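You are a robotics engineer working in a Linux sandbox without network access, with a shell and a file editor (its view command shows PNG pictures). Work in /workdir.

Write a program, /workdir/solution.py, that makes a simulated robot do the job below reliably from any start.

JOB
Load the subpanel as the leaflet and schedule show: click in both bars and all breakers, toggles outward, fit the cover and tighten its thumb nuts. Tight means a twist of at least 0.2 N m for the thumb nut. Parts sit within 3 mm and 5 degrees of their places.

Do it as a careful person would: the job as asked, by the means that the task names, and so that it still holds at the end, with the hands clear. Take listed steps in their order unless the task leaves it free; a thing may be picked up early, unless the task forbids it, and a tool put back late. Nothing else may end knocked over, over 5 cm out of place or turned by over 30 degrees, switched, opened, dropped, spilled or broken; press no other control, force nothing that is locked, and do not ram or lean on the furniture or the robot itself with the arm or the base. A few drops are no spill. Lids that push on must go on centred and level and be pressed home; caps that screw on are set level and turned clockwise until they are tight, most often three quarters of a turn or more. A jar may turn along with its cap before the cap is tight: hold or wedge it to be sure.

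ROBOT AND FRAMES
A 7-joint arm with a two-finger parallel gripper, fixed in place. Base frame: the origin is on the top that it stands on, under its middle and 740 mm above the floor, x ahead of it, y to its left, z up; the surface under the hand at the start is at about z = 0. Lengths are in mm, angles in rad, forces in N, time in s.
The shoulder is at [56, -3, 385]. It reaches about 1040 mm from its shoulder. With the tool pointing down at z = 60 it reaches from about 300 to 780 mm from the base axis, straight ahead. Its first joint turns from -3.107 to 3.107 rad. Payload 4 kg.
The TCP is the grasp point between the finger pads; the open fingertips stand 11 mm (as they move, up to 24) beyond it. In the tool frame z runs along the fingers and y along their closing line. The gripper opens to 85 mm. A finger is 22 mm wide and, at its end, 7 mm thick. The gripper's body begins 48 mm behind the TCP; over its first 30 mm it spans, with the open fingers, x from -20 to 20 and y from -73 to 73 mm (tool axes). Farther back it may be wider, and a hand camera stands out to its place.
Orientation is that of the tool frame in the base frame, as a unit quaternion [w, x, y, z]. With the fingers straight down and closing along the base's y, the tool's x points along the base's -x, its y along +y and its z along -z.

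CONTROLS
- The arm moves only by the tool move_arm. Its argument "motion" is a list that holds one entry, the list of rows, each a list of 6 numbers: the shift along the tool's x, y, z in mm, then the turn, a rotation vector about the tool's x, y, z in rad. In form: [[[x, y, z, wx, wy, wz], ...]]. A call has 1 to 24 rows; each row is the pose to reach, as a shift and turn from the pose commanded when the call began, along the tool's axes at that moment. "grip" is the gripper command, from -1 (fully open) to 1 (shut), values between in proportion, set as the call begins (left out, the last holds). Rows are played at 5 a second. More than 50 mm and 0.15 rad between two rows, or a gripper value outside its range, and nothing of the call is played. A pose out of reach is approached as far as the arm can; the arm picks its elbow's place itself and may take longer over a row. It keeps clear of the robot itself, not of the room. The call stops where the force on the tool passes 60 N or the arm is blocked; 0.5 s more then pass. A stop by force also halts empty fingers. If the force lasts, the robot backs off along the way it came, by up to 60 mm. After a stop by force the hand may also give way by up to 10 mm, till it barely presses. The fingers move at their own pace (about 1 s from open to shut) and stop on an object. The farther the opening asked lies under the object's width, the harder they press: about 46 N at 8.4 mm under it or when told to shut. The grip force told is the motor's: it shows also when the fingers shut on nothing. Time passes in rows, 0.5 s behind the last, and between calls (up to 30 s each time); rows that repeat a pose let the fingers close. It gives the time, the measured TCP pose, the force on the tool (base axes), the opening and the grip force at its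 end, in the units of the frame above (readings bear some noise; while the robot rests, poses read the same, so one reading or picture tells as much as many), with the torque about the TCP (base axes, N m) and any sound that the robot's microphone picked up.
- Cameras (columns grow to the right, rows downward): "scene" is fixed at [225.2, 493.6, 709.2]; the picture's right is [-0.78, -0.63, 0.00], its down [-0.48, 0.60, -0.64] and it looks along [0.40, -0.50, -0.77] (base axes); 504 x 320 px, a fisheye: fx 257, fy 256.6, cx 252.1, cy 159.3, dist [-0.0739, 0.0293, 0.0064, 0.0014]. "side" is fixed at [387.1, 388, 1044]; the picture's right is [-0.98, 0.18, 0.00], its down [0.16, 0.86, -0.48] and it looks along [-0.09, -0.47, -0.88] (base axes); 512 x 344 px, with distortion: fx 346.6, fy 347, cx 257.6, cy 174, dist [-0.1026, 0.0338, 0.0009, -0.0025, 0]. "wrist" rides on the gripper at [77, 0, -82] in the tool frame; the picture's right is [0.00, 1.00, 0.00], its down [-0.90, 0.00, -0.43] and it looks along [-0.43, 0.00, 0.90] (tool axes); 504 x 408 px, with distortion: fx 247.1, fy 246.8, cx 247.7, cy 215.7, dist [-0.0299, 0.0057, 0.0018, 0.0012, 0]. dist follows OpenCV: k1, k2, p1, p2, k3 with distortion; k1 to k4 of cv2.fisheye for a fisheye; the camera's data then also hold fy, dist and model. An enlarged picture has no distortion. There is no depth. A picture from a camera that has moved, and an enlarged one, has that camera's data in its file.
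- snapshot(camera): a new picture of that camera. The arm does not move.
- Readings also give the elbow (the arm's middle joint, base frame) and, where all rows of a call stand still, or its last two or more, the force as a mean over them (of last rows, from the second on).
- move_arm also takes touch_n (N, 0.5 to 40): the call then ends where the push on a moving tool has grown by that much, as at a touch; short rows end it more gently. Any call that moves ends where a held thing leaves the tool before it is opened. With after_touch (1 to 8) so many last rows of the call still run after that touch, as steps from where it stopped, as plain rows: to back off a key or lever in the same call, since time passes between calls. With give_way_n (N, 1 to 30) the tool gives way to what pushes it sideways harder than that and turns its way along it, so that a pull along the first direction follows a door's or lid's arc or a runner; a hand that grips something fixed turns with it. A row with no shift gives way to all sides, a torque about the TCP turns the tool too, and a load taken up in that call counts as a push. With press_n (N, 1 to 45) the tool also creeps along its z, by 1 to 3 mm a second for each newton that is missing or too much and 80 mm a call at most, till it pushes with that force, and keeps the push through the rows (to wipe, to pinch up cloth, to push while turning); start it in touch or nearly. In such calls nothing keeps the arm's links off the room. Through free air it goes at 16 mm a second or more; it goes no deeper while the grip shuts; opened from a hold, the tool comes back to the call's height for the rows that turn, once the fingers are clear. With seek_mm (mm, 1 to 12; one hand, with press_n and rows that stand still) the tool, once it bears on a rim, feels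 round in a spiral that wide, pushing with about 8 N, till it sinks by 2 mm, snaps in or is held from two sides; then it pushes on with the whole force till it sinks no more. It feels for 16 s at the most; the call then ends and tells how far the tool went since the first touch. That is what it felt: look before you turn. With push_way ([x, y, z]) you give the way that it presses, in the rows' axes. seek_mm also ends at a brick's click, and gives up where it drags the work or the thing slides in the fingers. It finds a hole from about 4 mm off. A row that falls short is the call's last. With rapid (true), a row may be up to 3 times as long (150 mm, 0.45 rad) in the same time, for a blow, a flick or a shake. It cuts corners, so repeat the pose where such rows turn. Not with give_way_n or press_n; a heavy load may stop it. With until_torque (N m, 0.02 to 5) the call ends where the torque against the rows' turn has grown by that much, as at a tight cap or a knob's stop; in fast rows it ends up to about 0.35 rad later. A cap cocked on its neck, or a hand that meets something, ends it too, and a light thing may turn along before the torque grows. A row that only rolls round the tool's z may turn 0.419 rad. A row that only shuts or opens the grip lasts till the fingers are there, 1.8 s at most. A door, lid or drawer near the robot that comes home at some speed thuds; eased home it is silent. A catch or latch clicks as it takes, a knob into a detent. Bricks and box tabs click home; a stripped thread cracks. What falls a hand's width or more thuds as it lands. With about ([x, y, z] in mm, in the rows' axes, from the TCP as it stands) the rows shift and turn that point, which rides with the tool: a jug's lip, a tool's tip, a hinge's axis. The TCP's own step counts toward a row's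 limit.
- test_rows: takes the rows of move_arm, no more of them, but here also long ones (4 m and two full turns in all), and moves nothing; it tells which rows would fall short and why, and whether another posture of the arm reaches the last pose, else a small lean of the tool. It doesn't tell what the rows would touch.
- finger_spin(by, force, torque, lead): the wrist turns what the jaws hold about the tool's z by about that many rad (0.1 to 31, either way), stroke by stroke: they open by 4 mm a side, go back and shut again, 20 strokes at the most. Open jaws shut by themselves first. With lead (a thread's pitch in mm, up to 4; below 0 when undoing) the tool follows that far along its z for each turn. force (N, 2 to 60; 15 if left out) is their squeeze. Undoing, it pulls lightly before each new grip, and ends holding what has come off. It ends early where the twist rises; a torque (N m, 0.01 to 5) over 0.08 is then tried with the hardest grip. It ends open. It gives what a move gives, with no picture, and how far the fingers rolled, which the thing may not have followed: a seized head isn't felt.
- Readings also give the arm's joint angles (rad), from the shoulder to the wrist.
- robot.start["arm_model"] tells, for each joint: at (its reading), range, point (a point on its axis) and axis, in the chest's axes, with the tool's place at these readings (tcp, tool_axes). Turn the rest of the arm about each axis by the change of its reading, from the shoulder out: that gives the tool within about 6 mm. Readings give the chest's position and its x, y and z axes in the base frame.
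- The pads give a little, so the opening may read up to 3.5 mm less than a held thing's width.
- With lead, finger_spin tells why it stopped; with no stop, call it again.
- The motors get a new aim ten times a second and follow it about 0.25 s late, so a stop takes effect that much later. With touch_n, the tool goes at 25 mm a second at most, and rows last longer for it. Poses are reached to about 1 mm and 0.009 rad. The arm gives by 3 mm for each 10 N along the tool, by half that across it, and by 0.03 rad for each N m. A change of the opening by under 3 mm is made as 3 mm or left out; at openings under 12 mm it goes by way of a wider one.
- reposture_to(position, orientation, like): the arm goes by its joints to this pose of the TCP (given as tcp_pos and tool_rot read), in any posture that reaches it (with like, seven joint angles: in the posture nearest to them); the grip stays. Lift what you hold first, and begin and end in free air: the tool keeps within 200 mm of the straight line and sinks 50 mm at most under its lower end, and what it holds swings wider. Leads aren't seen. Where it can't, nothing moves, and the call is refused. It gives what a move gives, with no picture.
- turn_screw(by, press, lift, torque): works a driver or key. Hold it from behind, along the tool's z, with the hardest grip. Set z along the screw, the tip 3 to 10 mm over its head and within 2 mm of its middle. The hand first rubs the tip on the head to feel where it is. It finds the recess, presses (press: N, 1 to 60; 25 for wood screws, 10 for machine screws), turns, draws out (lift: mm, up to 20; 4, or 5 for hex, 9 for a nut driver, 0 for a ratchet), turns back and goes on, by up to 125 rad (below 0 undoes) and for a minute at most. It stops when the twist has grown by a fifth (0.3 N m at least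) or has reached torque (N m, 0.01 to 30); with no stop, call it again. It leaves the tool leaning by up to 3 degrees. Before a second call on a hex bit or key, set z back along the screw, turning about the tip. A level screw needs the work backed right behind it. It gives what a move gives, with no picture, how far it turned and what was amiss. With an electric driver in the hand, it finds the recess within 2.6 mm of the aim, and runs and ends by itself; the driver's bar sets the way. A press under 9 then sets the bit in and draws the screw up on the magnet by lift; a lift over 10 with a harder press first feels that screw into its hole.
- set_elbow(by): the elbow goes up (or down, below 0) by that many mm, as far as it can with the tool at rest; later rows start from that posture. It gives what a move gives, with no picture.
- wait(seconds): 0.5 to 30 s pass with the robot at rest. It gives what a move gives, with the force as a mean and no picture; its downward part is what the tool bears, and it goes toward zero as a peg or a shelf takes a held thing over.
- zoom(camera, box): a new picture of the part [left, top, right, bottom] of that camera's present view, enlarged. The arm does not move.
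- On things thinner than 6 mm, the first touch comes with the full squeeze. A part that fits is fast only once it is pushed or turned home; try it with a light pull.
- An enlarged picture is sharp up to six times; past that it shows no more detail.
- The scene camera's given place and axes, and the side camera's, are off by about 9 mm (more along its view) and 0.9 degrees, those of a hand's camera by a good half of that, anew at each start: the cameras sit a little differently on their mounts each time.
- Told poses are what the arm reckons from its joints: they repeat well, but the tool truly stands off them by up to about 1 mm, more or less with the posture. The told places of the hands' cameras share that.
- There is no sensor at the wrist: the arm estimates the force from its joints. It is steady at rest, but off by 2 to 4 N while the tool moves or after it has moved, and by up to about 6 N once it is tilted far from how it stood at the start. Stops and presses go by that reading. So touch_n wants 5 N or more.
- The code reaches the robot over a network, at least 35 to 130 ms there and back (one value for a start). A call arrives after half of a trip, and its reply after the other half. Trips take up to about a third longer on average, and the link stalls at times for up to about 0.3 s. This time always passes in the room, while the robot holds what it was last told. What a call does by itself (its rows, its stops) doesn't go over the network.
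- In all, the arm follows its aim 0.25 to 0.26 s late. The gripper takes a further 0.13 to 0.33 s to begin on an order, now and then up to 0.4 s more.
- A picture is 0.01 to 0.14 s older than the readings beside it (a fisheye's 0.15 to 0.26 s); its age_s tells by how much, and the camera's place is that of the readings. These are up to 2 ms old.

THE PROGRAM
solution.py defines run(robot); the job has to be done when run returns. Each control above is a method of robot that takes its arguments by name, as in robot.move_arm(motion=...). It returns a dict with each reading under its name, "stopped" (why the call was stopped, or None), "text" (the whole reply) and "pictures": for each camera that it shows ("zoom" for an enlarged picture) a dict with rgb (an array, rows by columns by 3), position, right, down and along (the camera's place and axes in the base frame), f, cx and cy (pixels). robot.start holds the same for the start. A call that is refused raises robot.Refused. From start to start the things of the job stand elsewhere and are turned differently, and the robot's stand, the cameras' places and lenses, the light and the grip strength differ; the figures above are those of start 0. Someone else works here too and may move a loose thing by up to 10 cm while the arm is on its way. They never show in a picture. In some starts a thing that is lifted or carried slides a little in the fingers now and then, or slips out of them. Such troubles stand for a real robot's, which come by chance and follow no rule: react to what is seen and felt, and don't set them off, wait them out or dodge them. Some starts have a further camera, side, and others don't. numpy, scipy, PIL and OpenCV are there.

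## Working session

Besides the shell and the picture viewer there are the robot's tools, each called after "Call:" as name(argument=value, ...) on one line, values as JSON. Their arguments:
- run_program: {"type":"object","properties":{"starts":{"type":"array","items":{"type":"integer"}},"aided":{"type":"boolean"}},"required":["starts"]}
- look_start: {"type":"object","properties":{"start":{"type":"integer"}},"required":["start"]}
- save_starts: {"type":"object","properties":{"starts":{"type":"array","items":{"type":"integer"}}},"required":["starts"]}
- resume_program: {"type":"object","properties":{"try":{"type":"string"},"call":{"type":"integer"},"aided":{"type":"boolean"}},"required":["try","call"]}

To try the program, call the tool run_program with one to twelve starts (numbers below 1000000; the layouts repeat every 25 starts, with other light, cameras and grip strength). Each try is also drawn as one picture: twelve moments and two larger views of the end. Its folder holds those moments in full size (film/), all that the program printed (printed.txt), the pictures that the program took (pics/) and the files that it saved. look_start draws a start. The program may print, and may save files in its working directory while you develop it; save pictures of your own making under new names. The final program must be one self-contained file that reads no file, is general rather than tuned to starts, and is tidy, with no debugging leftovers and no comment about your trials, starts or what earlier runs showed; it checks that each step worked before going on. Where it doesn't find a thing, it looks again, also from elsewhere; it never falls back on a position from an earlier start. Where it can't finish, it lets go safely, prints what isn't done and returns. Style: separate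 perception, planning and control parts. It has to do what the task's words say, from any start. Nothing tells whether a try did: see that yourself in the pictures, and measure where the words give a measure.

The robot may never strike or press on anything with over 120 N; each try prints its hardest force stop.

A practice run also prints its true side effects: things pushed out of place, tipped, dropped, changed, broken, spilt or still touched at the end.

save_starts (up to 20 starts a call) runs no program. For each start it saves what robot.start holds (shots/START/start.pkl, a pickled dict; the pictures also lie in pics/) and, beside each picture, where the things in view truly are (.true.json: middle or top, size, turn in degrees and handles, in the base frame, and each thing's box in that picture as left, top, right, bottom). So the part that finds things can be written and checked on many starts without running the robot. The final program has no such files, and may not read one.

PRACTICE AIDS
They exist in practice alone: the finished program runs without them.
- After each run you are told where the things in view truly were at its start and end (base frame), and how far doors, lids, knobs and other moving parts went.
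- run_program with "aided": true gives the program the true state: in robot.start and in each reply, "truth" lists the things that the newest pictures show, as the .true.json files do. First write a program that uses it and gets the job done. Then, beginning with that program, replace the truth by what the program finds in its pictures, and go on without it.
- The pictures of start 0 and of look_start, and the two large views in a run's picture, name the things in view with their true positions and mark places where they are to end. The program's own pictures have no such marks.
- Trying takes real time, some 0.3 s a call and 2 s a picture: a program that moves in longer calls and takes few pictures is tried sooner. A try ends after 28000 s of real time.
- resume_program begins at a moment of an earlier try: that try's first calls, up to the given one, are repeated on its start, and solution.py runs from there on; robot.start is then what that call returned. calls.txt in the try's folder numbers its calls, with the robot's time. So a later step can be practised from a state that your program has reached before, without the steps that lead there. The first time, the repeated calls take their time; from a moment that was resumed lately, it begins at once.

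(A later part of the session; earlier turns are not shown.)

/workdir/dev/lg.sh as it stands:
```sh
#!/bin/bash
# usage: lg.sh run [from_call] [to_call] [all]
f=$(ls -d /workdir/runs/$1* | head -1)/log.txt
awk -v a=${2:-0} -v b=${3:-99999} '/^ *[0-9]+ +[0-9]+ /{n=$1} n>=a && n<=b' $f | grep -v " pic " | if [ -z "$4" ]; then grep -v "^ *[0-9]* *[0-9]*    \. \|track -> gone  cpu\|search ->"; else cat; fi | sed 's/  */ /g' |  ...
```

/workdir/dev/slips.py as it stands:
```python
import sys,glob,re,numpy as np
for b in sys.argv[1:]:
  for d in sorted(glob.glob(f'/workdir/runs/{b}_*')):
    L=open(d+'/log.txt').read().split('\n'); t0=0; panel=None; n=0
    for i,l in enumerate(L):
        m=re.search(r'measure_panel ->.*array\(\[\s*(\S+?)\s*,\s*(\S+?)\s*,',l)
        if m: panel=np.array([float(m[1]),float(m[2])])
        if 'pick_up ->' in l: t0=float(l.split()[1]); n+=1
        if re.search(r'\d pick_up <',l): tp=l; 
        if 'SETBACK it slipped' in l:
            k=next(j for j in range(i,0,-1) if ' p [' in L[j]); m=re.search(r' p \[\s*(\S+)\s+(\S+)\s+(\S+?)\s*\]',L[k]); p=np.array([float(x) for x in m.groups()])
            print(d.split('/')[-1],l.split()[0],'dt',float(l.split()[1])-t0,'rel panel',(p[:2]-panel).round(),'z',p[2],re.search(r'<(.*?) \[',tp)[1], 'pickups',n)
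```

```bash
cd /workdir; python dev/slips.py 044 036; W=170 dev/lg.sh 044_start305 266 404 | grep -v "   \. \|fit take\|noroute"
```

```text
044_start302 409 dt 16.0 rel panel [82. 14.] z 149.6 15 A brea pickups 15
044_start303 240 dt 16.0 rel panel [92. 17.] z 167.7 dryer bre pickups 6
044_start303 373 dt 11.0 rel panel [100. -59.] z 147.8 ground fa pickups 12
044_start305 100 dt 4.0 rel panel [ 134. -286.] z 84.2 neutral b pickups 1
044_start305 252 dt 10.0 rel panel [-29. -36.] z 137.8 15 A brea pickups 8
044_start305 306 dt 34.0 rel panel [-141.  360.] z 88.5 15 A brea pickups 10
044_start305 357 dt 3.0 rel panel [ 118. -134.] z 168.2 15 A brea pickups 13
044_start305 589 dt 39.0 rel panel [ 141. -281.] z 89.5 15 A brea pickups 22
044_start305 824 dt 27.0 rel panel [-31. 382.] z 113.4 range bre pickups 32
044_start305 893 dt 23.0 rel panel [ 34. -40.] z 149.9 arc fault pickups 35
044_start306 238 dt 16.0 rel panel [15. 85.] z 158.2 dryer bre pickups 8
044_start306 430 dt 17.0 rel panel [54. 16.] z 165.9 ground fa pickups 17
 266 542 fit rummage s=0.60 seen=3.02 [ 0.3 -0.5 -0. -0. -0. -0.1]
 266 542 fit refit s=0.32 seen=2.82 [-2.3 -0.6 -0.7 -1.9 3.1 -3.5]
 266 542 fit refit s=0.32 seen=2.88 [-0.1 0. 0.2 -1.3 0.2 -0.6]
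 266 542 fit refit s=0.54 seen=2.55 [-3.3 -4. -2.9 2.9 1. -8.7]
 266 542 fit refit s=0.62 seen=2.57 [-0.8 0.5 -0.7 3.4 0. -3. ]
 266 542 fit refit s=0.62 seen=2.58 [-1.1 0.6 -2.4 0.8 1.1 0.2]
 266 542 fit refit s=0.62 seen=2.58 [-0. 0. -0. 0. 0. 0.]
 266 542 fit refit s=0.56 seen=2.63 [-1.3 -4.8 -0.8 2.4 -5.1 -9.1]
 266 542 fit refit s=0.61 seen=2.58 [-1. 0.8 -0.3 3.4 0.7 -2.5]
 266 542 fit refit s=0.29 seen=2.79 [-2.4 0.6 -2.2 2. 5.5 -0.1]
 266 542 fit refit s=0.29 seen=2.80 [ 0.1 0. -0.1 -0. 0.4 0.3]
 266 542 fit refit s=0.29 seen=2.61 [-2.5 3.4 2.4 4. 2.3 -0.2]
 266 542 fit refit s=0.28 seen=2.79 [-0.1 0.7 0.3 2.2 0.4 -0.9]
 266 542 fit refit s=0.35 seen=2.70 [ 5.7 2.1 -0.4 0.7 -6. 5.3]
 266 542 fit refit s=0.36 seen=2.71 [ 0.2 -0.5 -0.1 0.1 -0.1 1.1]
 266 542 fit refit s=0.44 seen=2.57 [ 0.5 -2. -2.7 -1.6 -2.4 0.1]
 266 542 fit refit s=0.44 seen=2.57 [ 0. -0.3 0. -0.3 -0. 0.3]
 266 542 fit refit s=0.37 seen=2.62 [ 0. -1.9 -0.4 -0.3 -5.1 -2.4]
 266 542 fit refit s=0.37 seen=2.58 [ 0.3 -0.6 -0. -0.3 -0.1 -1.1]
 266 542 fit refit s=0.30 seen=2.88 [-0.9 1.6 -3.6 2.6 2.3 1.4]
 266 542 fit refit s=0.30 seen=2.90 [-0.4 1.5 0.4 1.2 0.7 0.4]
 266 542 fit refit s=0.30 seen=2.80 [ 4.2 -3.8 -0.1 -4.7 -6.7 -3. ]
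 266 542 fit refit s=0.31 seen=2.84 [ 0.1 -1.1 0.3 -0.7 -0.2 -1.5]
 266 542 fit refit s=0.31 seen=2.83 [ 0.1 0.5 0.7 1.9 -3.2 3.2]
 266 542 fit refit s=0.31 seen=2.80 [ 0.3 0.6 -0.1 -2.8 1.8 -1.2]
 266 542 fit refit s=0.33 seen=2.52 [-2.7 -2.8 -1.4 -1.7 0. 5.8]
 266 542 fit refit s=0.34 seen=2.52 [-1.2 -0.7 0.1 -0. 0.4 3. ]
 266 542 fit refit s=0.29 seen=2.88 [-0.5 2.4 -3.2 -0.6 1.5 1.6]
 266 542 fit refit s=0.30 seen=2.87 [-0. -0.8 0.2 -1.2 0. -1.6]
 266 542 fit refit s=0.29 seen=2.57 [-0.7 -2.4 -3.4 -0.8 1.4 0.7]
 266 542 fit refit s=0.32 seen=2.54 [ 2.1 -3. 0.5 -2.6 -3.3 1.6]
 266 542 fit refit s=0.44 seen=2.54 [-2.3 1. 0.2 1.3 4.5 -2.4]
 266 542 fit refit s=0.45 seen=2.62 [ 0.4 0.7 -0. -0.7 -0.5 -1.5]
 266 542 fit refit s=0.38 seen=2.55 [ 2.9 0.1 -1.7 -0.3 -0.5 -1.7]
 266 542 fit refit s=0.38 seen=2.55 [-0. -0. -0. -0. 0. -0.1]
 266 542 fit refit s=0.65 seen=2.57 [ 1.4 0.2 -1.3 1.3 4.4 -8. ]
 266 542 fit refit s=0.65 seen=2.57 [ 0.1 -0. -0. -0.1 0. -0.8]
 266 542 fit refit s=0.30 seen=2.60 [ 1.5 5.8 2.3 6.2 -4.7 0.9]
 266 542 fit refit s=0.32 seen=2.56 [-0.4 1.7 0.7 3.6 -0. 1.5]
 266 542 fit refit s=0.28 seen=2.48 [-0.4 -0.1 -1.3 1.8 1.8 -0.9]
 266 542 fit refit s=0.28 seen=2.48 [-0.1 0.3 -0.2 1.2 0.2 -0.1]
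 266 542 fit refit s=0.41 seen=2.51 [ 2.4 -2.7 -0.5 -3.7 -0.9 -2.9]
 266 542 fit refit s=0.44 seen=2.56 [ 0.3 -0.4 -0.5 -3.3 -0. -1. ]
 266 542 fit refit s=0.28 seen=2.75 [-2. -1.9 0.4 -1. 0.2 3.5]
 266 542 fit refit s=0.28 seen=2.76 [-0.1 -0.2 0. -0.3 0.2 0.5]
 266 542 fit refit s=0.29 seen=2.76 [-3. 1.2 1.5 3.3 8.2 -3.6]
 266 542 fit refit s=0.29 seen=2.83 [-0.9 0.4 -0.4 0. -0.7 -2. ]
 266 542 fit refit s=0.41 seen=2.60 [ 0.9 4.2 -0.8 7. 6.8 -2.3]
 266 542 fit refit s=0.42 seen=2.59 [ 2.2 -0.2 -0.3 -0.2 -2.5 -2.2]
 266 542 fit refit s=0.58 seen=2.70 [-1. 8.1 0.5 12.9 5.1 -2.9]
 266 542 fit refit s=0.66 seen=2.57 [-0.2 1.1 0.7 3.4 0. -0.2]
 266 542 fit refit s=0.29 seen=2.84 [ 1.5 2.4 -3.5 -0.1 1.5 2.5]
 266 542 fit refit s=0.30 seen=2.85 [ 0.4 -0.2 -0.1 -0.4 -0.5 0.7]
 266 542 fit refit s=0.36 seen=2.75 [ 2. -5.1 -2. -5.6 -4.2 2.7]
 266 542 fit refit s=0.37 seen=2.73 [-1. -3.1 -0.6 0.1 0.7 -2.9]
 266 542 fit refit s=0.58 seen=2.59 [ 2.9 -8.6 -2.1 -2.1 -4.6 0. ]
 266 542 fit refit s=0.59 seen=2.49 [ 0.1 -0. -0. -0.1 0.1 0.2]
 266 542 fit refit s=0.65 seen=2.60 [-1.2 -1.6 -1. -1.6 -1.3 9.4]
 266 542 fit refit s=0.66 seen=2.58 [-0.1 -0.7 -0.1 -0.6 -0.1 0.9]
 266 542 fit refit s=0.38 seen=2.60 [ 0.8 5.5 -2.7 1.7 0.9 -4.9]
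 266 542 fit refit s=0.38 seen=2.59 [ 0.2 0.2 0. 0.2 -0.1 -0.4]
 266 542 fit refit s=0.29 seen=2.89 [ 2.8 -0.1 -3.1 0.1 -1.4 -1.3]
 266 542 fit refit s=0.30 seen=2.91 [-1.9 -1.2 -1.2 0.2 -0.5 -0. ]
 266 542 fit refit s=0.65 seen=2.58 [ 0.4 0.5 -3.1 1.3 9.9 -7.3]
 266 542 fit refit s=0.66 seen=2.57 [ 0.2 -0. -0. -0.1 0.1 -0.9]
 266 542 fit refit s=0.60 seen=2.59 [-5. -4.4 -0.9 -8. 1.1 -6.3]
 266 542 fit refit s=0.62 seen=2.58 [-0.2 -0.3 0.1 -0.4 -0.2 -0.9]
 266 542 fit refit s=0.29 seen=2.77 [-1.1 -2.7 1.2 -2. 1.3 4.5]
 266 542 fit refit s=0.29 seen=2.77 [ 0. -0.1 -0. -0.2 -0.1 0.4]
 266 542 fit refit s=0.26 seen=2.90 [ 4.6 1. -1.7 -2.6 -5.5 -0.7]
 266 542 fit refit s=0.27 seen=2.91 [ 0.4 -1.4 -1.5 -1. -0.7 -1.7]
 266 542 fit refit s=0.53 seen=2.71 [-0.3 -5.6 3.6 -9.8 -1. 4. ]
 266 542 fit refit s=0.61 seen=2.59 [ 0.4 -1.2 1. -4.4 0.1 1. ]
 266 542 fit refit s=0.42 seen=2.60 [ 3.2 2.7 0.2 4. -0.6 -4.3]
 266 542 fit refit s=0.43 seen=2.58 [-2.4 2.5 0.9 2.3 3.2 -3.4]
 266 542 fit refit s=0.36 seen=2.67 [-4.4 3.1 -2. 2.1 6.3 0.6]
 266 542 fit refit s=0.38 seen=2.65 [-0.6 1.8 -0.1 -0.1 0. 3.1]
 266 542 fit refit s=0.54 seen=2.60 [ 0.6 1.7 -1.9 1.6 -9.5 -7.2]
 266 542 fit refit s=0.62 seen=2.70 [-1. 1.3 -0.7 2.7 -0.7 -4.2]
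 266 542 fit refit s=0.42 seen=2.58 [-0.1 0.7 0.3 1.5 -5.9 -4.7]
 266 542 fit refit s=0.41 seen=2.50 [-0.5 1. -0.1 1.7 0.2 -1.9]
 266 542 fit refit s=0.32 seen=2.71 [ 0.9 0. -3.3 -0. 1.1 -0.5]
 266 542 fit refit s=0.32 seen=2.70 [ 0.1 -0.1 0. -0.3 0.1 -0.2]
 266 542 fit refit s=0.65 seen=2.59 [ 0.4 4. -2.3 6.6 -0.3 2.6]
 266 542 fit refit s=0.66 seen=2.58 [-0. 0.2 0.1 0.4 0. 0.2]
 266 542 fit refit s=0.61 seen=2.59 [-0.6 -3.7 2.8 -7.9 -4.5 -5.6]
 266 542 fit refit s=0.62 seen=2.58 [-0.1 -0.2 0.1 -0.5 -0.1 -0.6]
 266 542 fit refit s=0.33 seen=2.75 [ 2.1 5.1 -1.1 3.5 -1.2 -5.4]
 266 542 fit refit s=0.34 seen=2.73 [-1.2 2.1 1.1 2.2 1.2 -2.9]
 266 542 fit refit s=0.27 seen=2.62 [ 2.2 1.3 -2.7 0.3 0.6 -0.4]
 266 542 fit refit s=0.34 seen=2.59 [-3.6 3. 0.2 1.3 -0.1 3.8]
 266 542 fit refit s=0.37 seen=2.46 [ 1.2 -1.2 -4.1 -2.4 7.1 -4.5]
 266 542 fit refit s=0.43 seen=2.57 [-0.2 -2.1 -0.3 -2.9 2.5 -2.2]
 266 542 fit refit s=0.33 seen=2.61 [-2.9 0.8 -4.6 -0.4 -0. 1.7]
 266 542 fit refit s=0.33 seen=2.62 [-0.2 -0.1 0. 0.3 0.4 0.1]
 266 542 fit refit s=0.31 seen=2.65 [-3.3 1.3 -2. 1.8 1.5 -2.7]
 266 542 fit refit s=0.31 seen=2.52 [-5.9 2.7 0.1 -0.1 5.4 -2. ]
 266 542 fit refit s=0.51 seen=2.61 [-0.5 5.3 -1.9 7.3 -4.4 -5.7]
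 266 542 fit refit s=0.59 seen=2.48 [ 0.1 2. -1. 4.7 0.4 0.2]
 266 542 fit refit s=0.26 seen=2.74 [-8.2 -3. 1.5 -1.4 7. -1.2]
 266 542 fit refit s=0.24 seen=2.73 [ 1.2 -0.2 -1.7 -0.3 -3.5 1. ]
 266 542 fit refit s=0.58 seen=2.66 [ 0.8 0.2 -2.2 -0.8 4. -2.7]
 266 542 fit refit s=0.61 seen=2.58 [ 0. -1.7 -0.6 -2.6 -0.1 -0.1]
 266 542 fit refit s=0.27 seen=2.74 [ 4.6 -2. 1.4 -3.2 -6.8 -0.7]
 266 542 fit refit s=0.28 seen=2.75 [ 0.6 0.3 0.3 0. 1.2 -1.1]
 266 542 fit refit s=0.42 seen=2.63 [-1.3 -1.8 0. -1.1 0.1 -1.5]
 266 542 fit refit s=0.42 seen=2.64 [-0. -0. 0. -0.1 -0. -0.2]
 266 542 fit refit s=0.24 seen=2.90 [ 5.6 -2.1 -2.9 -0.2 -1.8 -1.5]
 266 542 fit refit s=0.26 seen=2.90 [-0.1 1.8 -2.2 0.6 1.8 -2. ]
 266 542 fit refit s=0.45 seen=2.65 [-1. 4.1 3.4 6.8 7. -1.8]
 266 542 fit refit s=0.50 seen=2.73 [ 1.1 -0.3 -0.1 1.1 1.3 -5.2]
 266 542 fit refit s=0.38 seen=2.42 [-2.6 -0.1 -5. 3.3 4.5 -3.1]
 266 542 fit refit s=0.38 seen=2.43 [-0.8 -0.9 -0.6 -0.5 1.4 -1.2]
 266 542 fit refit s=0.33 seen=2.80 [-0.2 -1.6 0.2 -3.1 -7.3 -6.5]
 266 542 fit refit s=0.32 seen=2.82 [-0. 0.2 0.2 -0.6 0. -0.6]
 266 542 fit refit s=0.65 seen=2.59 [-3. 3.6 -2.2 6. 5.1 3.5]
 266 542 fit refit s=0.66 seen=2.58 [-0. 0.2 0.1 0.4 0. 0.2]
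 266 542 fit refit s=0.33 seen=2.61 [-2.3 0.5 -3.6 -0.8 5.2 2.1]
 266 542 fit refit s=0.33 seen=2.58 [-0.1 -0.3 -0.2 -0.8 -0.2 0.5]
 266 542 fit refit s=0.29 seen=2.54 [ 2.1 0.3 -0.4 3.9 -5.2 4.5]
 266 542 fit refit s=0.29 seen=2.57 [-0.1 0.3 0. 0.4 0.1 0.4]
 266 542 fit refit s=0.36 seen=2.48 [-1.1 -0.8 0.1 -1.9 4.5 -0.8]
 266 542 fit refit s=0.35 seen=2.60 [-0. -0.6 0.3 -1.6 -0.2 -0.2]
 266 542 fit refit s=0.27 seen=2.92 [ 0.6 -5. -4.6 -1.1 -3.8 -1. ]
 266 542 fit refit s=0.24 seen=2.92 [ 1.8 1.3 0.1 2.1 -2.8 3.9]
 266 542 fit refit s=0.35 seen=2.74 [ 0.3 -2. -0.3 -7.8 -3.4 1.8]
 266 542 fit refit s=0.38 seen=2.67 [-5. 0.5 -0.3 -1.2 1.4 -4.8]
 266 542 fit refit s=0.53 seen=2.69 [ 0.9 8.6 -2.6 11.2 0. -4.1]
 266 542 fit refit s=0.65 seen=2.59 [-0. 1.7 1.2 5.2 -0.3 -0.6]
 266 542 fit refit s=0.29 seen=2.89 [-0.7 -5.9 -4.7 -1.2 -1.4 -0.6]
 266 542 fit refit s=0.29 seen=2.89 [ 0.2 -0.2 0.1 -0.1 -0.2 -0.2]
 266 542 fit refit s=0.33 seen=2.59 [ 5.6 1.5 0.6 -1.7 -6.5 6. ]
 266 542 fit refit s=0.37 seen=2.71 [ 0.7 -0.7 0.2 -1. -0. 1.9]
 266 542 fit refit s=0.30 seen=2.55 [-3.5 2.9 -0.5 -2.1 8. -1.2]
 266 542 fit refit s=0.30 seen=2.55 [-0.1 0.2 -0.2 -0.5 0. 0.2]
 266 542 fit refit s=0.30 seen=2.78 [ 1.7 4.2 -2.7 -1.1 -1.4 -1.8]
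 266 542 fit refit s=0.30 seen=2.71 [ 0.1 1. 0.4 0.6 -0.2 -0.6]
 266 542 fit refit s=0.56 seen=2.62 [-3.5 4.5 -2.9 -3.4 8.6 -1. ]
 266 542 fit refit s=0.66 seen=2.65 [-0.2 -0.8 -0.6 -3.5 1.1 -1.1]
 266 542 fit refit s=0.23 seen=2.73 [ 3.9 -0.7 -4.5 1. 2.9 -0.3]
 266 542 fit refit s=0.23 seen=2.73 [-0. 0.1 -0.1 0.1 0.2 0.3]
 266 542 fit refit s=0.61 seen=2.63 [ 5.6 4.9 0.3 -3.5 -6.8 -2.6]
 266 542 fit refit s=0.62 seen=2.52 [ 0.1 -0.3 -0.2 -0.8 -0.4 0. ]
 266 542 fit refit s=0.42 seen=2.62 [-5. -2.6 -2.1 -1.1 3.3 -1.8]
 266 542 fit refit s=0.44 seen=2.61 [-0. -2.1 0.6 -0.5 -0.5 -1. ]
 266 542 fit refit s=0.30 seen=2.92 [ 4.9 2.3 -2.6 2.1 -6.5 -2.7]
 266 542 fit refit s=0.31 seen=2.91 [ 0.4 0.3 -0.2 0.8 -0.6 -0.3]
 266 542 fit refit s=0.21 seen=2.56 [-0.4 0.7 1.4 3.8 -6.3 -0.1]
 266 542 fit refit s=0.27 seen=2.58 [ 5.7 -1.4 -1.5 0.1 -4.6 5. ]
 266 542 fit refit s=0.29 seen=2.89 [ 5.4 3.6 -2.6 1. -0.3 1.6]
 266 542 fit refit s=0.28 seen=2.88 [ 3.9 0.6 0.4 0.2 -0.7 1.9]
 266 542 fit refit s=0.25 seen=2.77 [-1.3 0.7 3.4 0.7 6. -4.8]
 266 542 fit refit s=0.30 seen=2.77 [-0.6 -2.5 1.7 0.2 4.1 -4. ]
 266 542 fit refit s=0.32 seen=2.47 [-0.1 3.6 -4.6 -5. -2.6 -3. ]
 266 542 fit refit s=0.34 seen=2.62 [ 0.2 1.2 0.4 -0.3 -0.4 0.3]
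 266 542 fit refit s=0.65 seen=2.59 [-6. -2.7 -3.2 -2.5 4.1 9.9]
 266 542 fit refit s=0.66 seen=2.58 [-0.1 -0.7 -0.1 -0.6 -0. 0.9]
 266 542 fit refit s=0.36 seen=2.47 [ 2.6 0.9 -1.6 1. -6.4 1.2]
 266 542 fit refit s=0.38 seen=2.52 [-0. 0.4 0. 0.2 -0.3 0.5]
 266 542 fit refit s=0.38 seen=2.55 [ 2.2 0.2 -0.4 -1. -6. -1.7]
 266 542 fit refit s=0.38 seen=2.55 [-0. -0. -0. -0. 0. -0.1]
 266 542 fit refit s=0.31 seen=2.66 [-8.8 3. 1.1 1.6 9.2 0.6]
 266 542 fit refit s=0.38 seen=2.66 [-1.8 1.6 -0.9 0.3 2.6 2.7]
 266 542 fit refit s=0.30 seen=2.54 [-2.5 -0.4 3.1 0.9 4.3 0.4]
 266 542 fit refit s=0.35 seen=2.66 [-0.3 1.6 -3.2 0.4 1.3 -1. ]
 266 542 fit refit s=0.29 seen=2.56 [ 4.2 0.1 3.1 -1.4 3. 1.5]
 266 542 fit refit s=0.29 seen=2.56 [-0.1 0.1 -0. -0.4 0.6 1.3]
 266 542 fit refit s=0.26 seen=2.85 [-9.3 -2.1 -3.1 -0.3 6.7 3.8]
 266 542 fit refit s=0.27 seen=2.89 [-0.2 -0.1 0. -0. 0.3 0.4]
 266 542 fit refit s=0.21 seen=2.82 [ 6.9 -0.6 -2.8 1.3 0.3 0.4]
 266 542 fit refit s=0.24 seen=2.81 [ 1.3 -3.3 -0.4 -0.5 -0.2 2.4]
 266 542 fit refit s=0.39 seen=2.67 [-4.1 2.5 -3.7 -2.4 6.9 -3.8]
 266 542 fit refit s=0.36 seen=2.60 [-0.1 -0.9 -0.3 -1.6 0. -0.2]
 266 542 fit refit s=0.37 seen=2.64 [-3.9 -8.2 0.6 -7.2 4.9 -1. ]
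 266 542 fit refit s=0.42 seen=2.72 [ 0.2 -2.3 0.4 -1.6 -0.6 -1. ]
 266 542 fit refit s=0.28 seen=2.86 [-1.7 -3.3 -3.5 1. 0.4 0.6]
 266 542 fit refit s=0.29 seen=2.88 [ 0.4 0.1 -1.6 1.2 -3.4 0.7]
 266 542 fit refit s=0.34 seen=2.48 [-6.4 5.1 0. 2.6 7.6 -4.9]
 266 542 fit refit s=0.37 seen=2.50 [ 1. -2.4 -1.5 -4. -2.5 -0.9]
 266 542 fit refit s=0.23 seen=2.75 [ 0.3 -1.1 -5.7 1.7 -1.9 -0.6]
 266 542 fit refit s=0.23 seen=2.75 [-0.1 0.3 -0. 0.4 0.1 -0.6]
 266 542 fit refit s=0.31 seen=2.48 [ 4.8 -0.6 0.1 -2.8 -11.1 4.9]
 266 542 fit refit s=0.34 seen=2.56 [ 2. -0.3 0.1 -1.8 -1.4 4.2]
 266 542 fit refit s=0.32 seen=2.50 [ 4.6 -2.3 -4.4 -2.6 -3.8 -1.8]
 266 542 fit refit s=0.37 seen=2.51 [ 0.9 -3.7 3. -5.7 -0.5 -5.6]
 266 542 fit refit s=0.44 seen=2.57 [ 6.3 -2.9 -0.6 -3.4 -7.9 0.5]
 266 542 fit refit s=0.44 seen=2.57 [ 0. -0.3 0. 0.1 0.1 0.3]
 266 542 fit refit s=0.28 seen=2.74 [ 1.6 -4. 0.2 -4.8 -6.7 -6.2]
 266 542 fit refit s=0.27 seen=2.77 [ 1.6 0.4 0.4 -0.1 2. -3. ]
 266 542 fit refit s=0.28 seen=2.95 [-1. -3.1 -0.9 -1.6 -6.5 -8.1]
 266 542 fit refit s=0.30 seen=2.93 [ 0.4 -1.7 0.3 -1.6 -0.8 -2.2]
 266 542 fit refit s=0.31 seen=2.59 [ -2.7 2.1 -1.5 -0.8 5.1 -10.5]
 266 542 fit refit s=0.38 seen=2.68 [ 2.5 0.1 -1. -2. -2.6 -5.8]
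 266 542 fit refit s=0.26 seen=2.92 [-3. -6. -2.3 0.4 2.6 2.5]
 266 542 fit refit s=0.28 seen=2.90 [-1.2 0.1 -0.9 2.5 3. 0.2]
 266 542 fit refit s=0.34 seen=2.44 [-1.4 2.6 -1.9 0.4 -0. -1.9]
 266 542 fit refit s=0.35 seen=2.46 [ 1.7 -2.1 1.5 -1.6 -2.4 1.2]
 266 542 fit refit s=0.29 seen=2.69 [ 3.6 3.2 -1.4 1.1 -2.2 -1. ]
 266 542 fit refit s=0.29 seen=2.75 [ 0. -0.4 -0.1 -0.1 0.4 -2.1]
 266 542 fit refit s=0.20 seen=2.57 [-2.9 2.9 -2.4 2.9 8.1 -0.4]
 266 542 fit refit s=0.20 seen=2.65 [-2.5 -0.9 -1.7 -0.7 3.7 -0.7]
 266 542 fit refit s=0.27 seen=2.70 [-1. 2.3 -5. 1.1 2. -1.3]
 266 542 fit refit s=0.27 seen=2.71 [-0.1 -0. 0. -0.2 0.2 -0.4]
 266 542 fit refit s=0.20 seen=2.85 [-1.1 -2.8 -2. -4. 5.8 0.9]
 266 542 fit refit s=0.23 seen=2.88 [-1.2 -0.4 -0.8 1.4 -1.2 -2.7]
 266 542 fit refit s=0.26 seen=2.92 [-0.9 -3.3 -0.1 -1.2 0.5 -0.2]
 266 542 fit refit s=0.27 seen=2.90 [-0. -0.1 0.1 -0.1 0.2 -0.1]
 266 542 fit refit s=0.27 seen=2.71 [-3.3 -0.4 3.6 0.7 -2.8 0.9]
 266 542 fit refit s=0.27 seen=2.71 [ 0. -0.1 0.1 0. -0.1 -0.1]
 266 542 fit refit s=0.22 seen=2.87 [ 5.3 1.4 -4.8 0.2 -5.5 -6.4]
 266 542 fit refit s=0.29 seen=2.92 [ 2.5 -0.7 -1. -0.9 -4.3 -6.2]
 266 542 fit refit s=0.40 seen=2.71 [ -0.4 0.9 3.3 4.2 -10.3 -0.9]
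 266 542 fit refit s=0.49 seen=2.69 [ 0.3 -2.2 1.9 0.5 -3.7 -5. ]
 266 542 fit refit s=0.27 seen=2.93 [ 1.9 -3. -4.2 -1.5 -3.6 3.4]
 266 542 fit refit s=0.26 seen=2.92 [-2. 0.2 -0.2 -0.2 0.2 0.7]
< truncated lines 228-739 >
...1 -0.4]
 381 813 fit refit s=0.23 seen=2.61 [-2.9 0.1 4.7 -2.3 -0.2 1.8]
 381 813 fit refit s=0.24 seen=2.56 [-0.2 -0.4 0.1 -0.6 0.2 0.6]
 381 813 fit refit s=0.26 seen=2.47 [-3.5 1.2 1.4 -2.7 0.7 0.6]
 381 813 fit refit s=0.26 seen=2.46 [-0.3 -0.5 -0. -0.5 0.1 0.2]
 381 813 fit refit s=0.17 seen=2.42 [ 1.6 0.7 0.2 -1. 0.4 7. ]
 381 813 fit refit s=0.17 seen=2.42 [-0.2 0. -1.9 0.1 -2.3 -2.2]
 381 813 fit refit s=0.25 seen=2.28 [ 0.6 -5.2 0.6 -1.4 -0.4 2. ]
 381 813 fit refit s=0.26 seen=2.27 [-2.4 -0.9 0. -0.9 -0.1 1.2]
 381 813 fit refit s=0.27 seen=2.53 [ 3.9 -7.1 -1. -2.5 -3.1 -0.2]
 381 813 fit refit s=0.28 seen=2.43 [ 2.2 -6.2 0.3 -3. -0.5 -1.2]
 381 813 fit refit s=0.21 seen=2.79 [ 7.1 -1.7 -2.3 -1.5 -0.3 -3. ]
 381 813 fit refit s=0.20 seen=2.78 [ 0.5 -0.6 0. -0.4 -0.1 -0.4]
 381 813 fit refit s=0.30 seen=2.62 [-0.8 2.1 3.2 -0.7 2.4 -4.4]
 381 813 fit refit s=0.30 seen=2.61 [ 0. -0.1 0. -0.1 -0. -0.1]
 381 813 fit refit s=0.29 seen=2.57 [-1.1 0.5 -3.9 -1.4 1. -0.7]
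 381 813 fit refit s=0.29 seen=2.58 [ 1.7 -0.9 -0.1 -0.3 -0.6 2.8]
 381 813 fit refit s=0.32 seen=2.85 [ 3.9 -5.1 1.1 -3.6 0. 1.3]
 381 813 fit refit s=0.33 seen=2.82 [ 1.7 -2.7 -0.2 0.7 0. 1.8]
 381 813 fit refit s=0.22 seen=2.82 [ 1.1 -1.1 -2.3 1.2 -1.8 -0.2]
 381 813 fit refit s=0.22 seen=2.82 [-0.2 -0.2 -0. 0.2 -0. 0.3]
 381 813 fit refit s=0.32 seen=2.76 [ 3.4 -2.6 0.8 -4.9 -2.5 0.2]
 381 813 fit refit s=0.28 seen=2.61 [-0. -0.3 0.2 -0.9 0.2 0. ]
 381 813 fit refit s=0.20 seen=2.76 [-3. -0.4 1.1 0.4 5.3 0.6]
 381 813 fit refit s=0.20 seen=2.76 [-0. 0.1 -0. 0.2 0. -0. ]
 381 813 fit refit s=0.23 seen=2.27 [-0.7 3. -0.2 0.7 -0.4 0.9]
 381 813 fit refit s=0.24 seen=2.31 [ 1. 0.3 0. -0. 0. 0.2]
 381 813 fit refit s=0.27 seen=2.60 [ 1.9 -0.6 -5.2 0.8 -0.2 -0.5]
 381 813 fit refit s=0.27 seen=2.60 [ 0. 0.1 -0. 0.1 -0. 0. ]
 381 813 fit refit s=0.19 seen=2.58 [-4. 0.8 -1.5 1.1 -1.5 2.2]
 381 813 fit refit s=0.20 seen=2.63 [-2.5 1.2 -1.2 1.4 3.7 -0.1]
 381 813 fit refit s=0.23 seen=2.71 [ 0.2 4.2 2.3 0.3 -0.4 -0.3]
 381 813 fit refit s=0.24 seen=2.72 [-1.7 2.5 0.8 1.6 1.4 -4.7]
 381 813 fit refit s=0.24 seen=2.86 [-2.6 0.4 -3.4 -2.3 4.2 1.4]
 381 813 fit refit s=0.24 seen=2.86 [-0. 0. 0. 0. 0. 0.]
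 381 813 fit refit s=0.19 seen=2.64 [-1.4 -0.9 2.1 -2.4 1. 0.4]
 381 813 fit refit s=0.19 seen=2.65 [-0.1 -0.7 -1.1 1.2 -2.4 0.6]
 381 813 fit refit s=0.28 seen=2.74 [-5.3 -2. -2.8 -0.2 2.1 -4.6]
 381 813 fit refit s=0.29 seen=2.71 [ 2.6 -0.2 0.7 -0.3 -0.6 -0.3]
 381 813 fit refit s=0.28 seen=2.67 [-2.3 0.1 -5.6 5. -2.2 -0.2]
 381 813 fit refit s=0.28 seen=2.65 [-0.1 0.1 0. 0.1 0. -0. ]
 381 813 fit refit s=0.23 seen=2.65 [-0.2 -0.7 -0.9 -0.2 -3.9 -1.2]
 381 813 fit refit s=0.24 seen=2.68 [ 0.7 -0.6 0.7 0.7 -1.5 -1.7]
 381 813 fit refit s=0.18 seen=2.74 [ 1.2 3.1 -3.6 -1.4 3.2 -0.6]
 381 813 fit refit s=0.16 seen=2.75 [-1.5 -1.3 -0.5 -1.6 1.6 -1.2]
 381 813 fit refit s=0.31 seen=2.67 [-0.4 -1.1 -3. -1.9 1.7 -3.6]
 381 813 fit refit s=0.31 seen=2.65 [-0.1 -0. 0. -0.1 0.2 -0.3]
 381 813 fit refit s=0.24 seen=2.68 [-0.7 -1.1 -5.1 -0.7 1.3 3.8]
 381 813 fit refit s=0.24 seen=2.67 [ 0. -0.2 -0. -0.3 0.1 0.3]
 381 813 fit refit s=0.23 seen=2.41 [-0.6 2. -1.9 0.5 -3.9 7.9]
 381 813 fit refit s=0.25 seen=2.49 [-0.8 0.1 -1.9 -0.4 -0.1 3.1]
 381 813 fit refit s=0.22 seen=2.79 [-0.4 2. 0.1 3.6 -0.9 1.6]
 381 813 fit refit s=0.22 seen=2.75 [-1.3 -1.3 0.1 0. -0.2 1. ]
 381 813 fit refit s=0.35 seen=2.18 [ 5.8 -3.7 -1.3 -1. -4.2 3. ]
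 381 813 fit refit s=0.35 seen=2.18 [ 0.4 -1. 0. -0.5 -0.2 1.8]
 381 813 fit refit s=0.27 seen=2.48 [ 2. -1.1 -6.7 -2.6 1.5 3.4]
 381 813 fit refit s=0.27 seen=2.49 [-0. -0.8 -0.4 -0.3 0.2 -0. ]
 381 813 fit refit s=0.31 seen=2.03 [ 2. 1.4 -1.2 2.5 -2.2 0.3]
 381 813 fit refit s=0.30 seen=2.00 [ 0. 0. -0. 0. 0. 0.]
 381 813 fit refit s=0.15 seen=2.83 [ 0.6 1.9 -4.2 2.3 -5.5 -0.2]
 381 813 fit refit s=0.16 seen=2.76 [-0.8 -0.6 -1.1 -1.2 1.8 0.5]
 381 813 fit refit s=0.20 seen=2.61 [-0.6 -4.6 -0.7 -4.7 3.8 -0.1]
 381 813 fit refit s=0.22 seen=2.59 [ 0.3 -1.4 0.3 1.2 -0.9 1.8]
 381 813 fit refit s=0.20 seen=2.62 [-1.9 -1.7 5.8 -4. -0.3 4.8]
 381 813 fit refit s=0.23 seen=2.62 [-0.7 -2.3 3.1 -2.1 0. 1.8]
 381 813 fit refit s=0.22 seen=2.34 [-3.1 0.4 -0.8 0.5 1.2 5.6]
 381 813 fit refit s=0.23 seen=2.37 [ 0.6 -0.2 0.4 0. 4. 1.5]
 381 813 fit refit s=0.24 seen=2.48 [-4. 0.2 -0.3 1.9 -1.1 -5.2]
 381 813 fit refit s=0.27 seen=2.49 [-1.5 0.5 0.4 0.9 -0.6 0.9]
 381 813 fit refit s=0.27 seen=2.62 [-3.3 -5.3 1. -7.3 5. -0.2]
 381 813 fit refit s=0.29 seen=2.61 [-0.6 -0.6 1.6 -0.5 2.6 -0.3]
 381 813 fit refit s=0.25 seen=2.44 [ 1. 2.8 -0. -0.6 0.9 -0.3]
 381 813 fit refit s=0.24 seen=2.40 [ 0.6 -0.2 0.1 0.1 -0.1 0. ]
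 381 813 fit refit s=0.27 seen=1.36 [ 2.1 2.4 4.8 0.1 0.7 -0. ]
 381 813 fit refit s=0.29 seen=1.24 [ 1.6 0. 1.5 -0. 0.3 -0.3]
 381 813 fit refit s=0.31 seen=2.77 [ 0.9 1.5 0.1 2.5 0.4 -3.1]
 381 813 fit refit s=0.31 seen=2.75 [ 0.1 0.2 -0. 1. -0.2 -0.1]
 381 813 fit refit s=0.26 seen=2.56 [ 2.4 -0.4 5.9 -3.9 -0.1 0.9]
 381 813 fit refit s=0.29 seen=2.57 [-0.1 -0.3 0. -0.4 -0.1 0.6]
 381 813 fit refit s=0.20 seen=2.43 [-0.1 -1.6 -1.7 -3. 0.5 -3.5]
 381 813 fit refit s=0.20 seen=2.43 [-0.1 -0.4 -0. -0.7 0.2 -0.4]
 381 813 fit refit s=0.28 seen=2.87 [-1.8 3.4 -1. 10.2 -5.1 -0.5]
 381 813 fit refit s=0.29 seen=2.87 [-0. 1.1 1.3 2.7 -2.3 0.2]
 381 813 fit refit s=0.28 seen=2.69 [-3.5 0.8 1.6 -1.2 3.8 1.9]
 381 813 fit refit s=0.28 seen=2.70 [-0. 0.9 0.3 -0.1 0.1 -0.1]
 381 813 fit refit s=0.29 seen=2.49 [-1. 0.2 1.4 2.7 2.1 -0.4]
 381 813 fit refit s=0.29 seen=2.49 [ 0. 0.1 0. 0.1 -0. 0. ]
 381 813 fit refit s=0.27 seen=2.83 [ 7.9 3.2 -2.4 2.7 -7. -1.7]
 381 813 fit refit s=0.28 seen=2.83 [-0. 0.1 -0. 0. 0. -0.2]
 381 813 fit refit s=0.32 seen=2.81 [ 8.3 -5.4 -1.7 -0.4 -4.9 3. ]
 381 813 fit refit s=0.33 seen=2.77 [ 0.9 -1.6 0. -0. -0.1 0. ]
 381 813 fit refit s=0.29 seen=2.77 [-0.4 -0.5 -5.5 1. 2.7 0.5]
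 381 813 fit refit s=0.32 seen=2.77 [-0.1 -3.4 -2.7 1.6 0.2 -0.3]
 381 813 fit refit s=0.29 seen=2.70 [-5.8 -4.2 -2.2 -1.1 1.9 -0.1]
 381 813 fit refit s=0.29 seen=2.70 [-0. -0.2 0. -0. 0. 0. ]
 381 813 fit refit s=0.24 seen=2.47 [ 0.6 -5.1 -0.6 -2.9 -2.1 -0.1]
 381 813 fit refit s=0.24 seen=2.46 [ 0.1 -0.2 -0. -0.2 -0.1 0.1]
 381 813 fit refit s=0.30 seen=2.51 [-2.6 -4.1 2.2 -2.1 3.7 -0.6]
 381 813 fit refit s=0.30 seen=2.50 [-0. 0.1 0. 0. 0. 0.1]
 381 813 fit refit s=0.20 seen=2.33 [ 4.3 -4.3 1.5 -3.1 -2. -2.8]
 381 813 fit refit s=0.19 seen=2.23 [-2.5 0.2 0.9 -0.4 -0.1 -0.4]
 381 813 fit refit s=0.22 seen=2.66 [1.3 4.3 0.5 1.7 1.4 1.4]
 381 813 fit refit s=0.20 seen=2.66 [ 0.2 0.3 -0.3 1.5 0.3 -2.5]
 381 813 fit refit s=0.22 seen=2.77 [ 4.8 3.6 3.6 1.9 -4. 0.7]
 381 813 fit refit s=0.22 seen=2.77 [ 0.4 -2.2 0.2 -1.6 -0.1 0.1]
 381 813 fit refit s=0.18 seen=2.75 [ 6.3 6.3 -1.7 7.2 -3.1 -1.3]
 381 813 fit refit s=0.18 seen=2.76 [ 1. 0.6 0.4 2.8 -0.1 -0.8]
 381 813 fit refit s=0.25 seen=2.62 [-5.7 -0.7 -0.6 1.5 1.2 -2.4]
 381 813 fit refit s=0.25 seen=2.60 [-0. 0.3 -0.1 0.4 -0. -0.5]
 381 813 fit refit s=0.23 seen=2.69 [-4.6 -2. 1.3 -0. 1.4 -2. ]
 381 813 fit refit s=0.23 seen=2.69 [-0.2 -0.5 0.1 -0.4 0.1 -0.1]
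 381 813 fit refit s=0.28 seen=2.42 [ 1.1 4.8 6.7 6.2 -6.3 0.8]
 381 813 fit refit s=0.27 seen=2.37 [-0.7 2. 0.1 1.9 0.5 0.7]
 381 813 fit refit s=0.27 seen=2.52 [-2.7 2.7 3.9 -1. -4.9 -0.8]
 381 813 fit refit s=0.28 seen=2.42 [ 0. 0.5 -2.7 0.7 -0.3 -0.3]
 381 813 fit refit s=0.26 seen=2.84 [-6.6 2.4 -4. 2.7 1.6 -2.3]
 381 813 fit refit s=0.26 seen=2.81 [-1.7 1.7 -3. 3.1 1.9 -4. ]
 381 813 fit refit s=0.20 seen=2.80 [ 4.2 -2.8 1.1 -0.9 -2.2 0.3]
 381 813 fit refit s=0.20 seen=2.82 [-1. 1.2 0.6 -0.7 -0.6 1.6]
 381 813 fit refit s=0.19 seen=2.62 [-6. -0.1 1.9 -0.6 0.7 1.4]
 381 813 fit refit s=0.20 seen=2.67 [-3.4 0.5 1.6 0.1 3.2 -0.8]
 381 813 fit refit s=0.25 seen=2.86 [-1. -0.6 -2.9 3.3 1.6 -3.1]
 381 813 fit refit s=0.26 seen=2.85 [-1.7 1.4 -1.8 1.2 -0.4 -2.7]
 381 813 fit refit s=0.23 seen=2.65 [-2.3 1.3 -0.2 0.3 0.7 2.2]
 381 813 fit refit s=0.23 seen=2.63 [-0.2 0.2 -0. 0.2 0.1 0.4]
 381 813 fit refit s=0.22 seen=2.52 [-0.4 3.1 -2.6 5.1 0.8 0.9]
 381 813 fit refit s=0.22 seen=2.57 [-1.1 -1. 0.1 -0. -0.5 0.3]
 381 813 fit refit s=0.20 seen=2.71 [ 4.5 -3.4 3.9 2.4 -2.3 2.1]
 381 813 fit refit s=0.20 seen=2.75 [0.2 0.2 0. 2.1 0.9 0.1]
 381 813 fit refit s=0.31 seen=2.54 [ 1.4 0.1 -1.7 1.8 3.4 -9.2]
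 381 813 fit refit s=0.31 seen=2.56 [ 0.4 0. 0. 0.1 -0.6 -0.7]
 381 813 fit refit s=0.20 seen=2.78 [ 2. 0.4 -2.9 4. -3.2 1.3]
 381 813 fit refit s=0.19 seen=2.73 [ 3.3 0.5 -2.1 1.9 -4.9 0.8]
 381 813 fit refit s=0.26 seen=2.54 [-3.4 2.8 -4.4 2.1 6. 1.7]
 381 813 fit refit s=0.26 seen=2.54 [-0.1 -0.2 -0.1 0.1 0.1 -0.3]
 381 813 fit refit s=0.25 seen=2.59 [ 0.2 -3.9 -4. -1.5 4.5 1.5]
 381 813 fit refit s=0.26 seen=2.67 [-0.4 -0.1 0. -0.3 0.7 0.8]
 381 813 fit refit s=0.18 seen=2.64 [-5.6 1.7 -1.2 -0.9 6.3 0.7]
 381 813 fit refit s=0.18 seen=2.64 [ 1.1 0.2 1.8 2. -3.3 -1.2]
 381 813 fit refit s=0.27 seen=2.54 [-6.5 -0.9 -0.5 -0.9 2.8 -3.3]
 381 813 fit refit s=0.30 seen=2.62 [-2. 0. 0.1 0.2 -0.1 -0.3]
 381 813 fit refit s=0.20 seen=2.79 [-1.4 -0.7 0.6 2.5 5.4 -1.9]
 381 813 fit refit s=0.21 seen=2.80 [-2.1 0.2 -0.3 -0.8 -0.1 -0. ]
 381 813 fit refit s=0.19 seen=2.58 [-2.9 -0.5 0. 3.4 1.6 1.6]
 381 813 fit refit s=0.19 seen=2.55 [-0.5 -0.2 -0.1 0.5 -0. -0.2]
 381 813 fit refit s=0.19 seen=2.88 [-3.9 -2.3 -0.4 -3.8 6. 2. ]
 381 813 fit refit s=0.18 seen=2.88 [ 1.7 2.7 0.2 0.4 0.1 -1.1]
 381 813 fit refit s=0.29 seen=2.14 [-5.7 2. 0.1 1.5 3.6 -3.5]
 381 813 fit refit s=0.29 seen=2.15 [-1.6 -0. -0.7 -0. 1.9 0.1]
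 381 813 fit refit s=0.43 seen=2.13 [-2.4 -5.9 -5.3 1.4 8.2 -2.4]
 381 813 fit refit s=0.38 seen=1.95 [-0.1 -1. 0.1 -0.4 0.2 -1.1]
 381 813 fit refit s=0.25 seen=2.71 [ 3.2 2.9 -5.1 1.6 0.8 0.8]
 381 813 fit refit s=0.25 seen=2.71 [ 0.2 0.1 0. 0. -0.1 0. ]
 381 813 fit refit s=0.16 seen=2.69 [-1.9 2.5 -0.1 -3.4 4.6 1. ]
 381 813 fit refit s=0.15 seen=2.69 [ 2. 1. -0.5 0.2 1.3 0.2]
 381 813 fit refit s=0.33 seen=2.74 [-1.2 2.4 -0.7 3.1 2.8 -7.2]
 381 813 fit refit s=0.34 seen=2.71 [ 0.1 1. -1.2 -0.5 -0.1 -0.2]
 381 813 fit refit s=0.39 seen=2.20 [ 2.4 8.4 1.5 5.3 -0. 4.9]
 381 813 fit refit s=0.38 seen=2.12 [-0.8 2.5 0.4 2.1 0.2 3.3]
 381 813 fit refit s=0.31 seen=2.26 [ 2.8 -1.8 -2.9 -1.7 -4.7 -4.1]
 381 813 fit refit s=0.30 seen=2.33 [-0. -0.4 0.1 -0.1 -0.1 -0.8]
 381 813 fit refit s=0.24 seen=2.18 [-0.3 -0.3 -5. 1.2 -0.3 1.8]
 381 813 fit refit s=0.24 seen=2.19 [-0. 0. -0. 0.2 0. 0.1]
 381 813 fit refit s=0.25 seen=1.87 [-0.2 -0.5 4.9 0.8 -0.3 -2.6]
 381 813 fit refit s=0.25 seen=1.86 [-0.1 0.2 -0.1 0.3 -0. -0.5]
 381 813 fit refit s=0.39 seen=1.92 [ 0. 0.3 0.5 2.4 -0.1 -0.1]
 381 813 fit refit s=0.38 seen=2.05 [ 0. 0.3 0.3 1.5 -0. -0.4]
 381 813 fit refit s=0.29 seen=2.65 [-0.4 1.2 4.7 -0.1 -0.3 0.7]
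 381 813 fit refit s=0.28 seen=2.61 [-0.3 0.7 0. -0.2 -0. 0.5]
 381 813 fit refit s=0.29 seen=2.67 [ 0.1 -1. 4.7 -0.4 0.4 0.4]
 381 813 fit refit s=0.29 seen=2.67 [ 0. -0. -0. 0. 0. 0.1]
 381 813 fit refit s=0.37 seen=2.82 [-0.1 -0.3 -0. -0.3 0. 0.3]
 381 813 fit refit s=0.37 seen=2.82 [-0. -0. -0. -0. 0. 0.]
 381 813 fit refit s=0.25 seen=2.40 [ 0.2 -2.9 -4.5 -1.7 -1.1 -1. ]
 381 813 fit refit s=0.24 seen=2.39 [-0.1 -0.3 -0. -0.2 0. -0.3]
 381 813 fit refit s=0.23 seen=2.44 [-0.5 2. -4.1 1.4 1.4 -0.4]
 381 813 fit refit s=0.23 seen=2.46 [ 0.3 0.7 -0.3 0.6 -0.4 -0.5]
 381 813 fit refit s=0.36 seen=2.37 [ 0. 0.3 -0.1 0.4 -0.2 0.2]
 381 813 fit refit s=0.36 seen=2.36 [-0. 0.1 -0. 0.1 -0. 0. ]
 381 813 fit refit s=0.23 seen=1.99 [-3. 0.6 -4.7 -1.4 1.6 2.1]
 381 813 fit refit s=0.23 seen=1.98 [-0.2 -0.3 -0. -0.3 0.2 -0. ]
 381 813 fit refit s=0.23 seen=2.07 [ 3.3 -0.5 -3.5 1.3 -1.3 2.1]
 381 813 fit refit s=0.23 seen=2.02 [ 0.1 -0.8 -0.3 -0.9 -0.3 -0. ]
 381 813 fit refit s=0.37 seen=2.01 [-0.1 0. 0. 0.1 -0.3 0. ]
 381 813 fit refit s=0.38 seen=2.00 [ 0.5 1.2 -0.2 0.9 -0.5 -1.3]
 381 813 fit refit s=0.25 seen=2.61 [ 0.2 1.5 -3.2 1.9 -0.1 -0.4]
 381 813 fit refit s=0.25 seen=2.58 [ 0.1 1. -0.3 2.1 -0.2 -0.2]
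 381 813 fit refit s=0.25 seen=2.63 [-0.2 -1.2 -3. -1.4 0. -0.5]
 381 813 fit refit s=0.26 seen=2.60 [-0.1 -0.9 -0.3 -1.7 0.2 -0.1]
 381 813 fit refit s=0.37 seen=2.25 [-0.5 1.6 0.2 1.1 -0.1 2.2]
 381 813 fit refit s=0.36 seen=2.27 [-0. 0.2 0.2 0.9 -0. 0.5]
 381 813 fit refit s=0.23 seen=2.29 [ 0.7 -5.8 4.1 -5.5 -0.5 -0.2]
 381 813 fit refit s=0.23 seen=2.30 [ 0.2 -1.2 -0.2 -1.3 -0.3 -0. ]
 381 813 fit refit s=0.23 seen=2.31 [-0.7 6.5 4.1 5.1 0.1 -0.2]
 381 813 fit refit s=0.23 seen=2.31 [-0.2 1.2 -0.2 1.7 0.4 -0. ]
 381 813 fit refit s=0.32 seen=2.29 [ 0.1 2.6 1. 4.6 -0.1 -0.2]
 381 813 fit refit s=0.30 seen=2.24 [ 0.1 1.6 0.4 2.8 -0.1 -0.1]
 381 813 fit refit s=0.22 seen=2.15 [ 0.3 -0.2 -1.3 0.5 -0. 2.1]
 381 813 fit refit s=0.22 seen=2.16 [ 0. 0.1 0. 0.1 -0. 0.2]
 381 813 fit refit s=0.21 seen=2.17 [-0.2 0.7 -1.4 1.1 -0.4 2.2]
 381 813 fit refit s=0.21 seen=2.17 [-0. 0. 0. 0.1 0. 0.2]
 381 813 fit refit s=0.36 seen=2.12 [ 0.1 -0.4 -0. -0. -0.1 0.4]
 381 813 fit refit s=0.36 seen=2.12 [ 0. -0. 0. -0.1 -0. 0.1]
 381 813 fit refit s=0.17 seen=2.81 [-4.8 1.2 1.6 -0.5 6.7 -1.8]
 381 813 fit refit s=0.18 seen=2.82 [-0.5 3.5 1.5 2.1 1.2 -4.7]
 381 813 fit refit s=0.21 seen=2.76 [ 0. -5.2 2.6 -2.6 0. -0.4]
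 381 813 fit refit s=0.21 seen=2.76 [-0. -0.2 -0. -0.2 0. -0. ]
 381 813 fit refit s=0.34 seen=2.71 [-0. -0. -0. 0. 0. -0.]
 381 813 fit refit s=0.34 seen=2.71 [ 0. 0. 0. -0. -0. 0.]
 381 813 fit refit s=0.21 seen=2.75 [-0.2 -0.2 4.6 -0.4 0.2 0.1]
 381 813 fit refit s=0.21 seen=2.74 [ 0. -0. 0.1 -0. -0.1 -0.1]
 381 813 fit refit s=0.24 seen=2.88 [ 0.4 0.1 4.6 -0.7 0. 0.2]
 381 813 fit refit s=0.24 seen=2.88 [-0. -0. 0. -0. 0. 0.]
 381 813 fit refit s=0.31 seen=2.85 [ 0.1 -0.3 -0.1 -0.6 -0.1 -0. ]
 381 813 fit refit s=0.31 seen=2.85 [ 0. -0. 0. -0. -0. 0.]
 381 813 fit refit s=0.21 seen=2.29 [ 0.4 0.6 -2.2 2.2 -0.3 0.4]
 381 813 fit refit s=0.21 seen=2.29 [0. 0.3 0. 0.6 0. 0.1]
 381 813 fit refit s=0.21 seen=2.32 [-0.4 -0.4 -2.2 -1.8 0.2 0.6]
 381 813 fit refit s=0.21 seen=2.30 [-0. -0.3 0. -0.5 0. 0.1]
 381 813 fit refit s=0.33 seen=2.33 [-0.1 -2. 0.2 -1.1 -0.3 -1. ]
 381 813 fit refit s=0.32 seen=2.40 [-0.1 -0.8 0.1 -0.8 0.1 -0.7]
 381 813 rummage -> ('None', None) cpu=38.6
 381 813 inspect <15 A brea [170 452 34] +z s=0.64 g=1.2 mis=0.11/1.68>
 385 852 inspect -> <15 A brea [170 453 34] +z s=0.74 g=0.3 mis=0.19/1.53> cpu=2.9
 385 852 pick_up <15 A brea [170 453 34] +z s=0.74 g=0.3 mis=0.19/1.53>
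 393 869 pick_up -> w=42 tilt=0 cpu=0.1
 395 873 in_hand s=0.64 seen=0.39 w=325 [-0.4 0.6 -0.5 0.1 -0. 0. ] 
 395 873 carry -> place=True tilt=0 cpu=1.4
 395 873 install 
 395 873 fit install s=0.62 seen=0.28 [-0.4 0.3 0.4 0. 0. -0.1]
 401 884 let_go snaps=4 pops=0
 404 888 fill ===== 4 ground fault breaker left column, place 3
 404 888 inspect <ground fa [488 467 12] -y s=0.76 g=0.4 mis=0.13/0.46>Traceback (most recent call last):
  File "/workdir/dev/slips.py", line 4, in <module>
    L=open(d+'/log.txt').read().split('\n'); t0=0; panel=None; n=0
      ~~~~^^^^^^^^^^^^^^
FileNotFoundError: [Errno 2] No such file or directory: '/workdir/runs/036_start301/log.txt'
```

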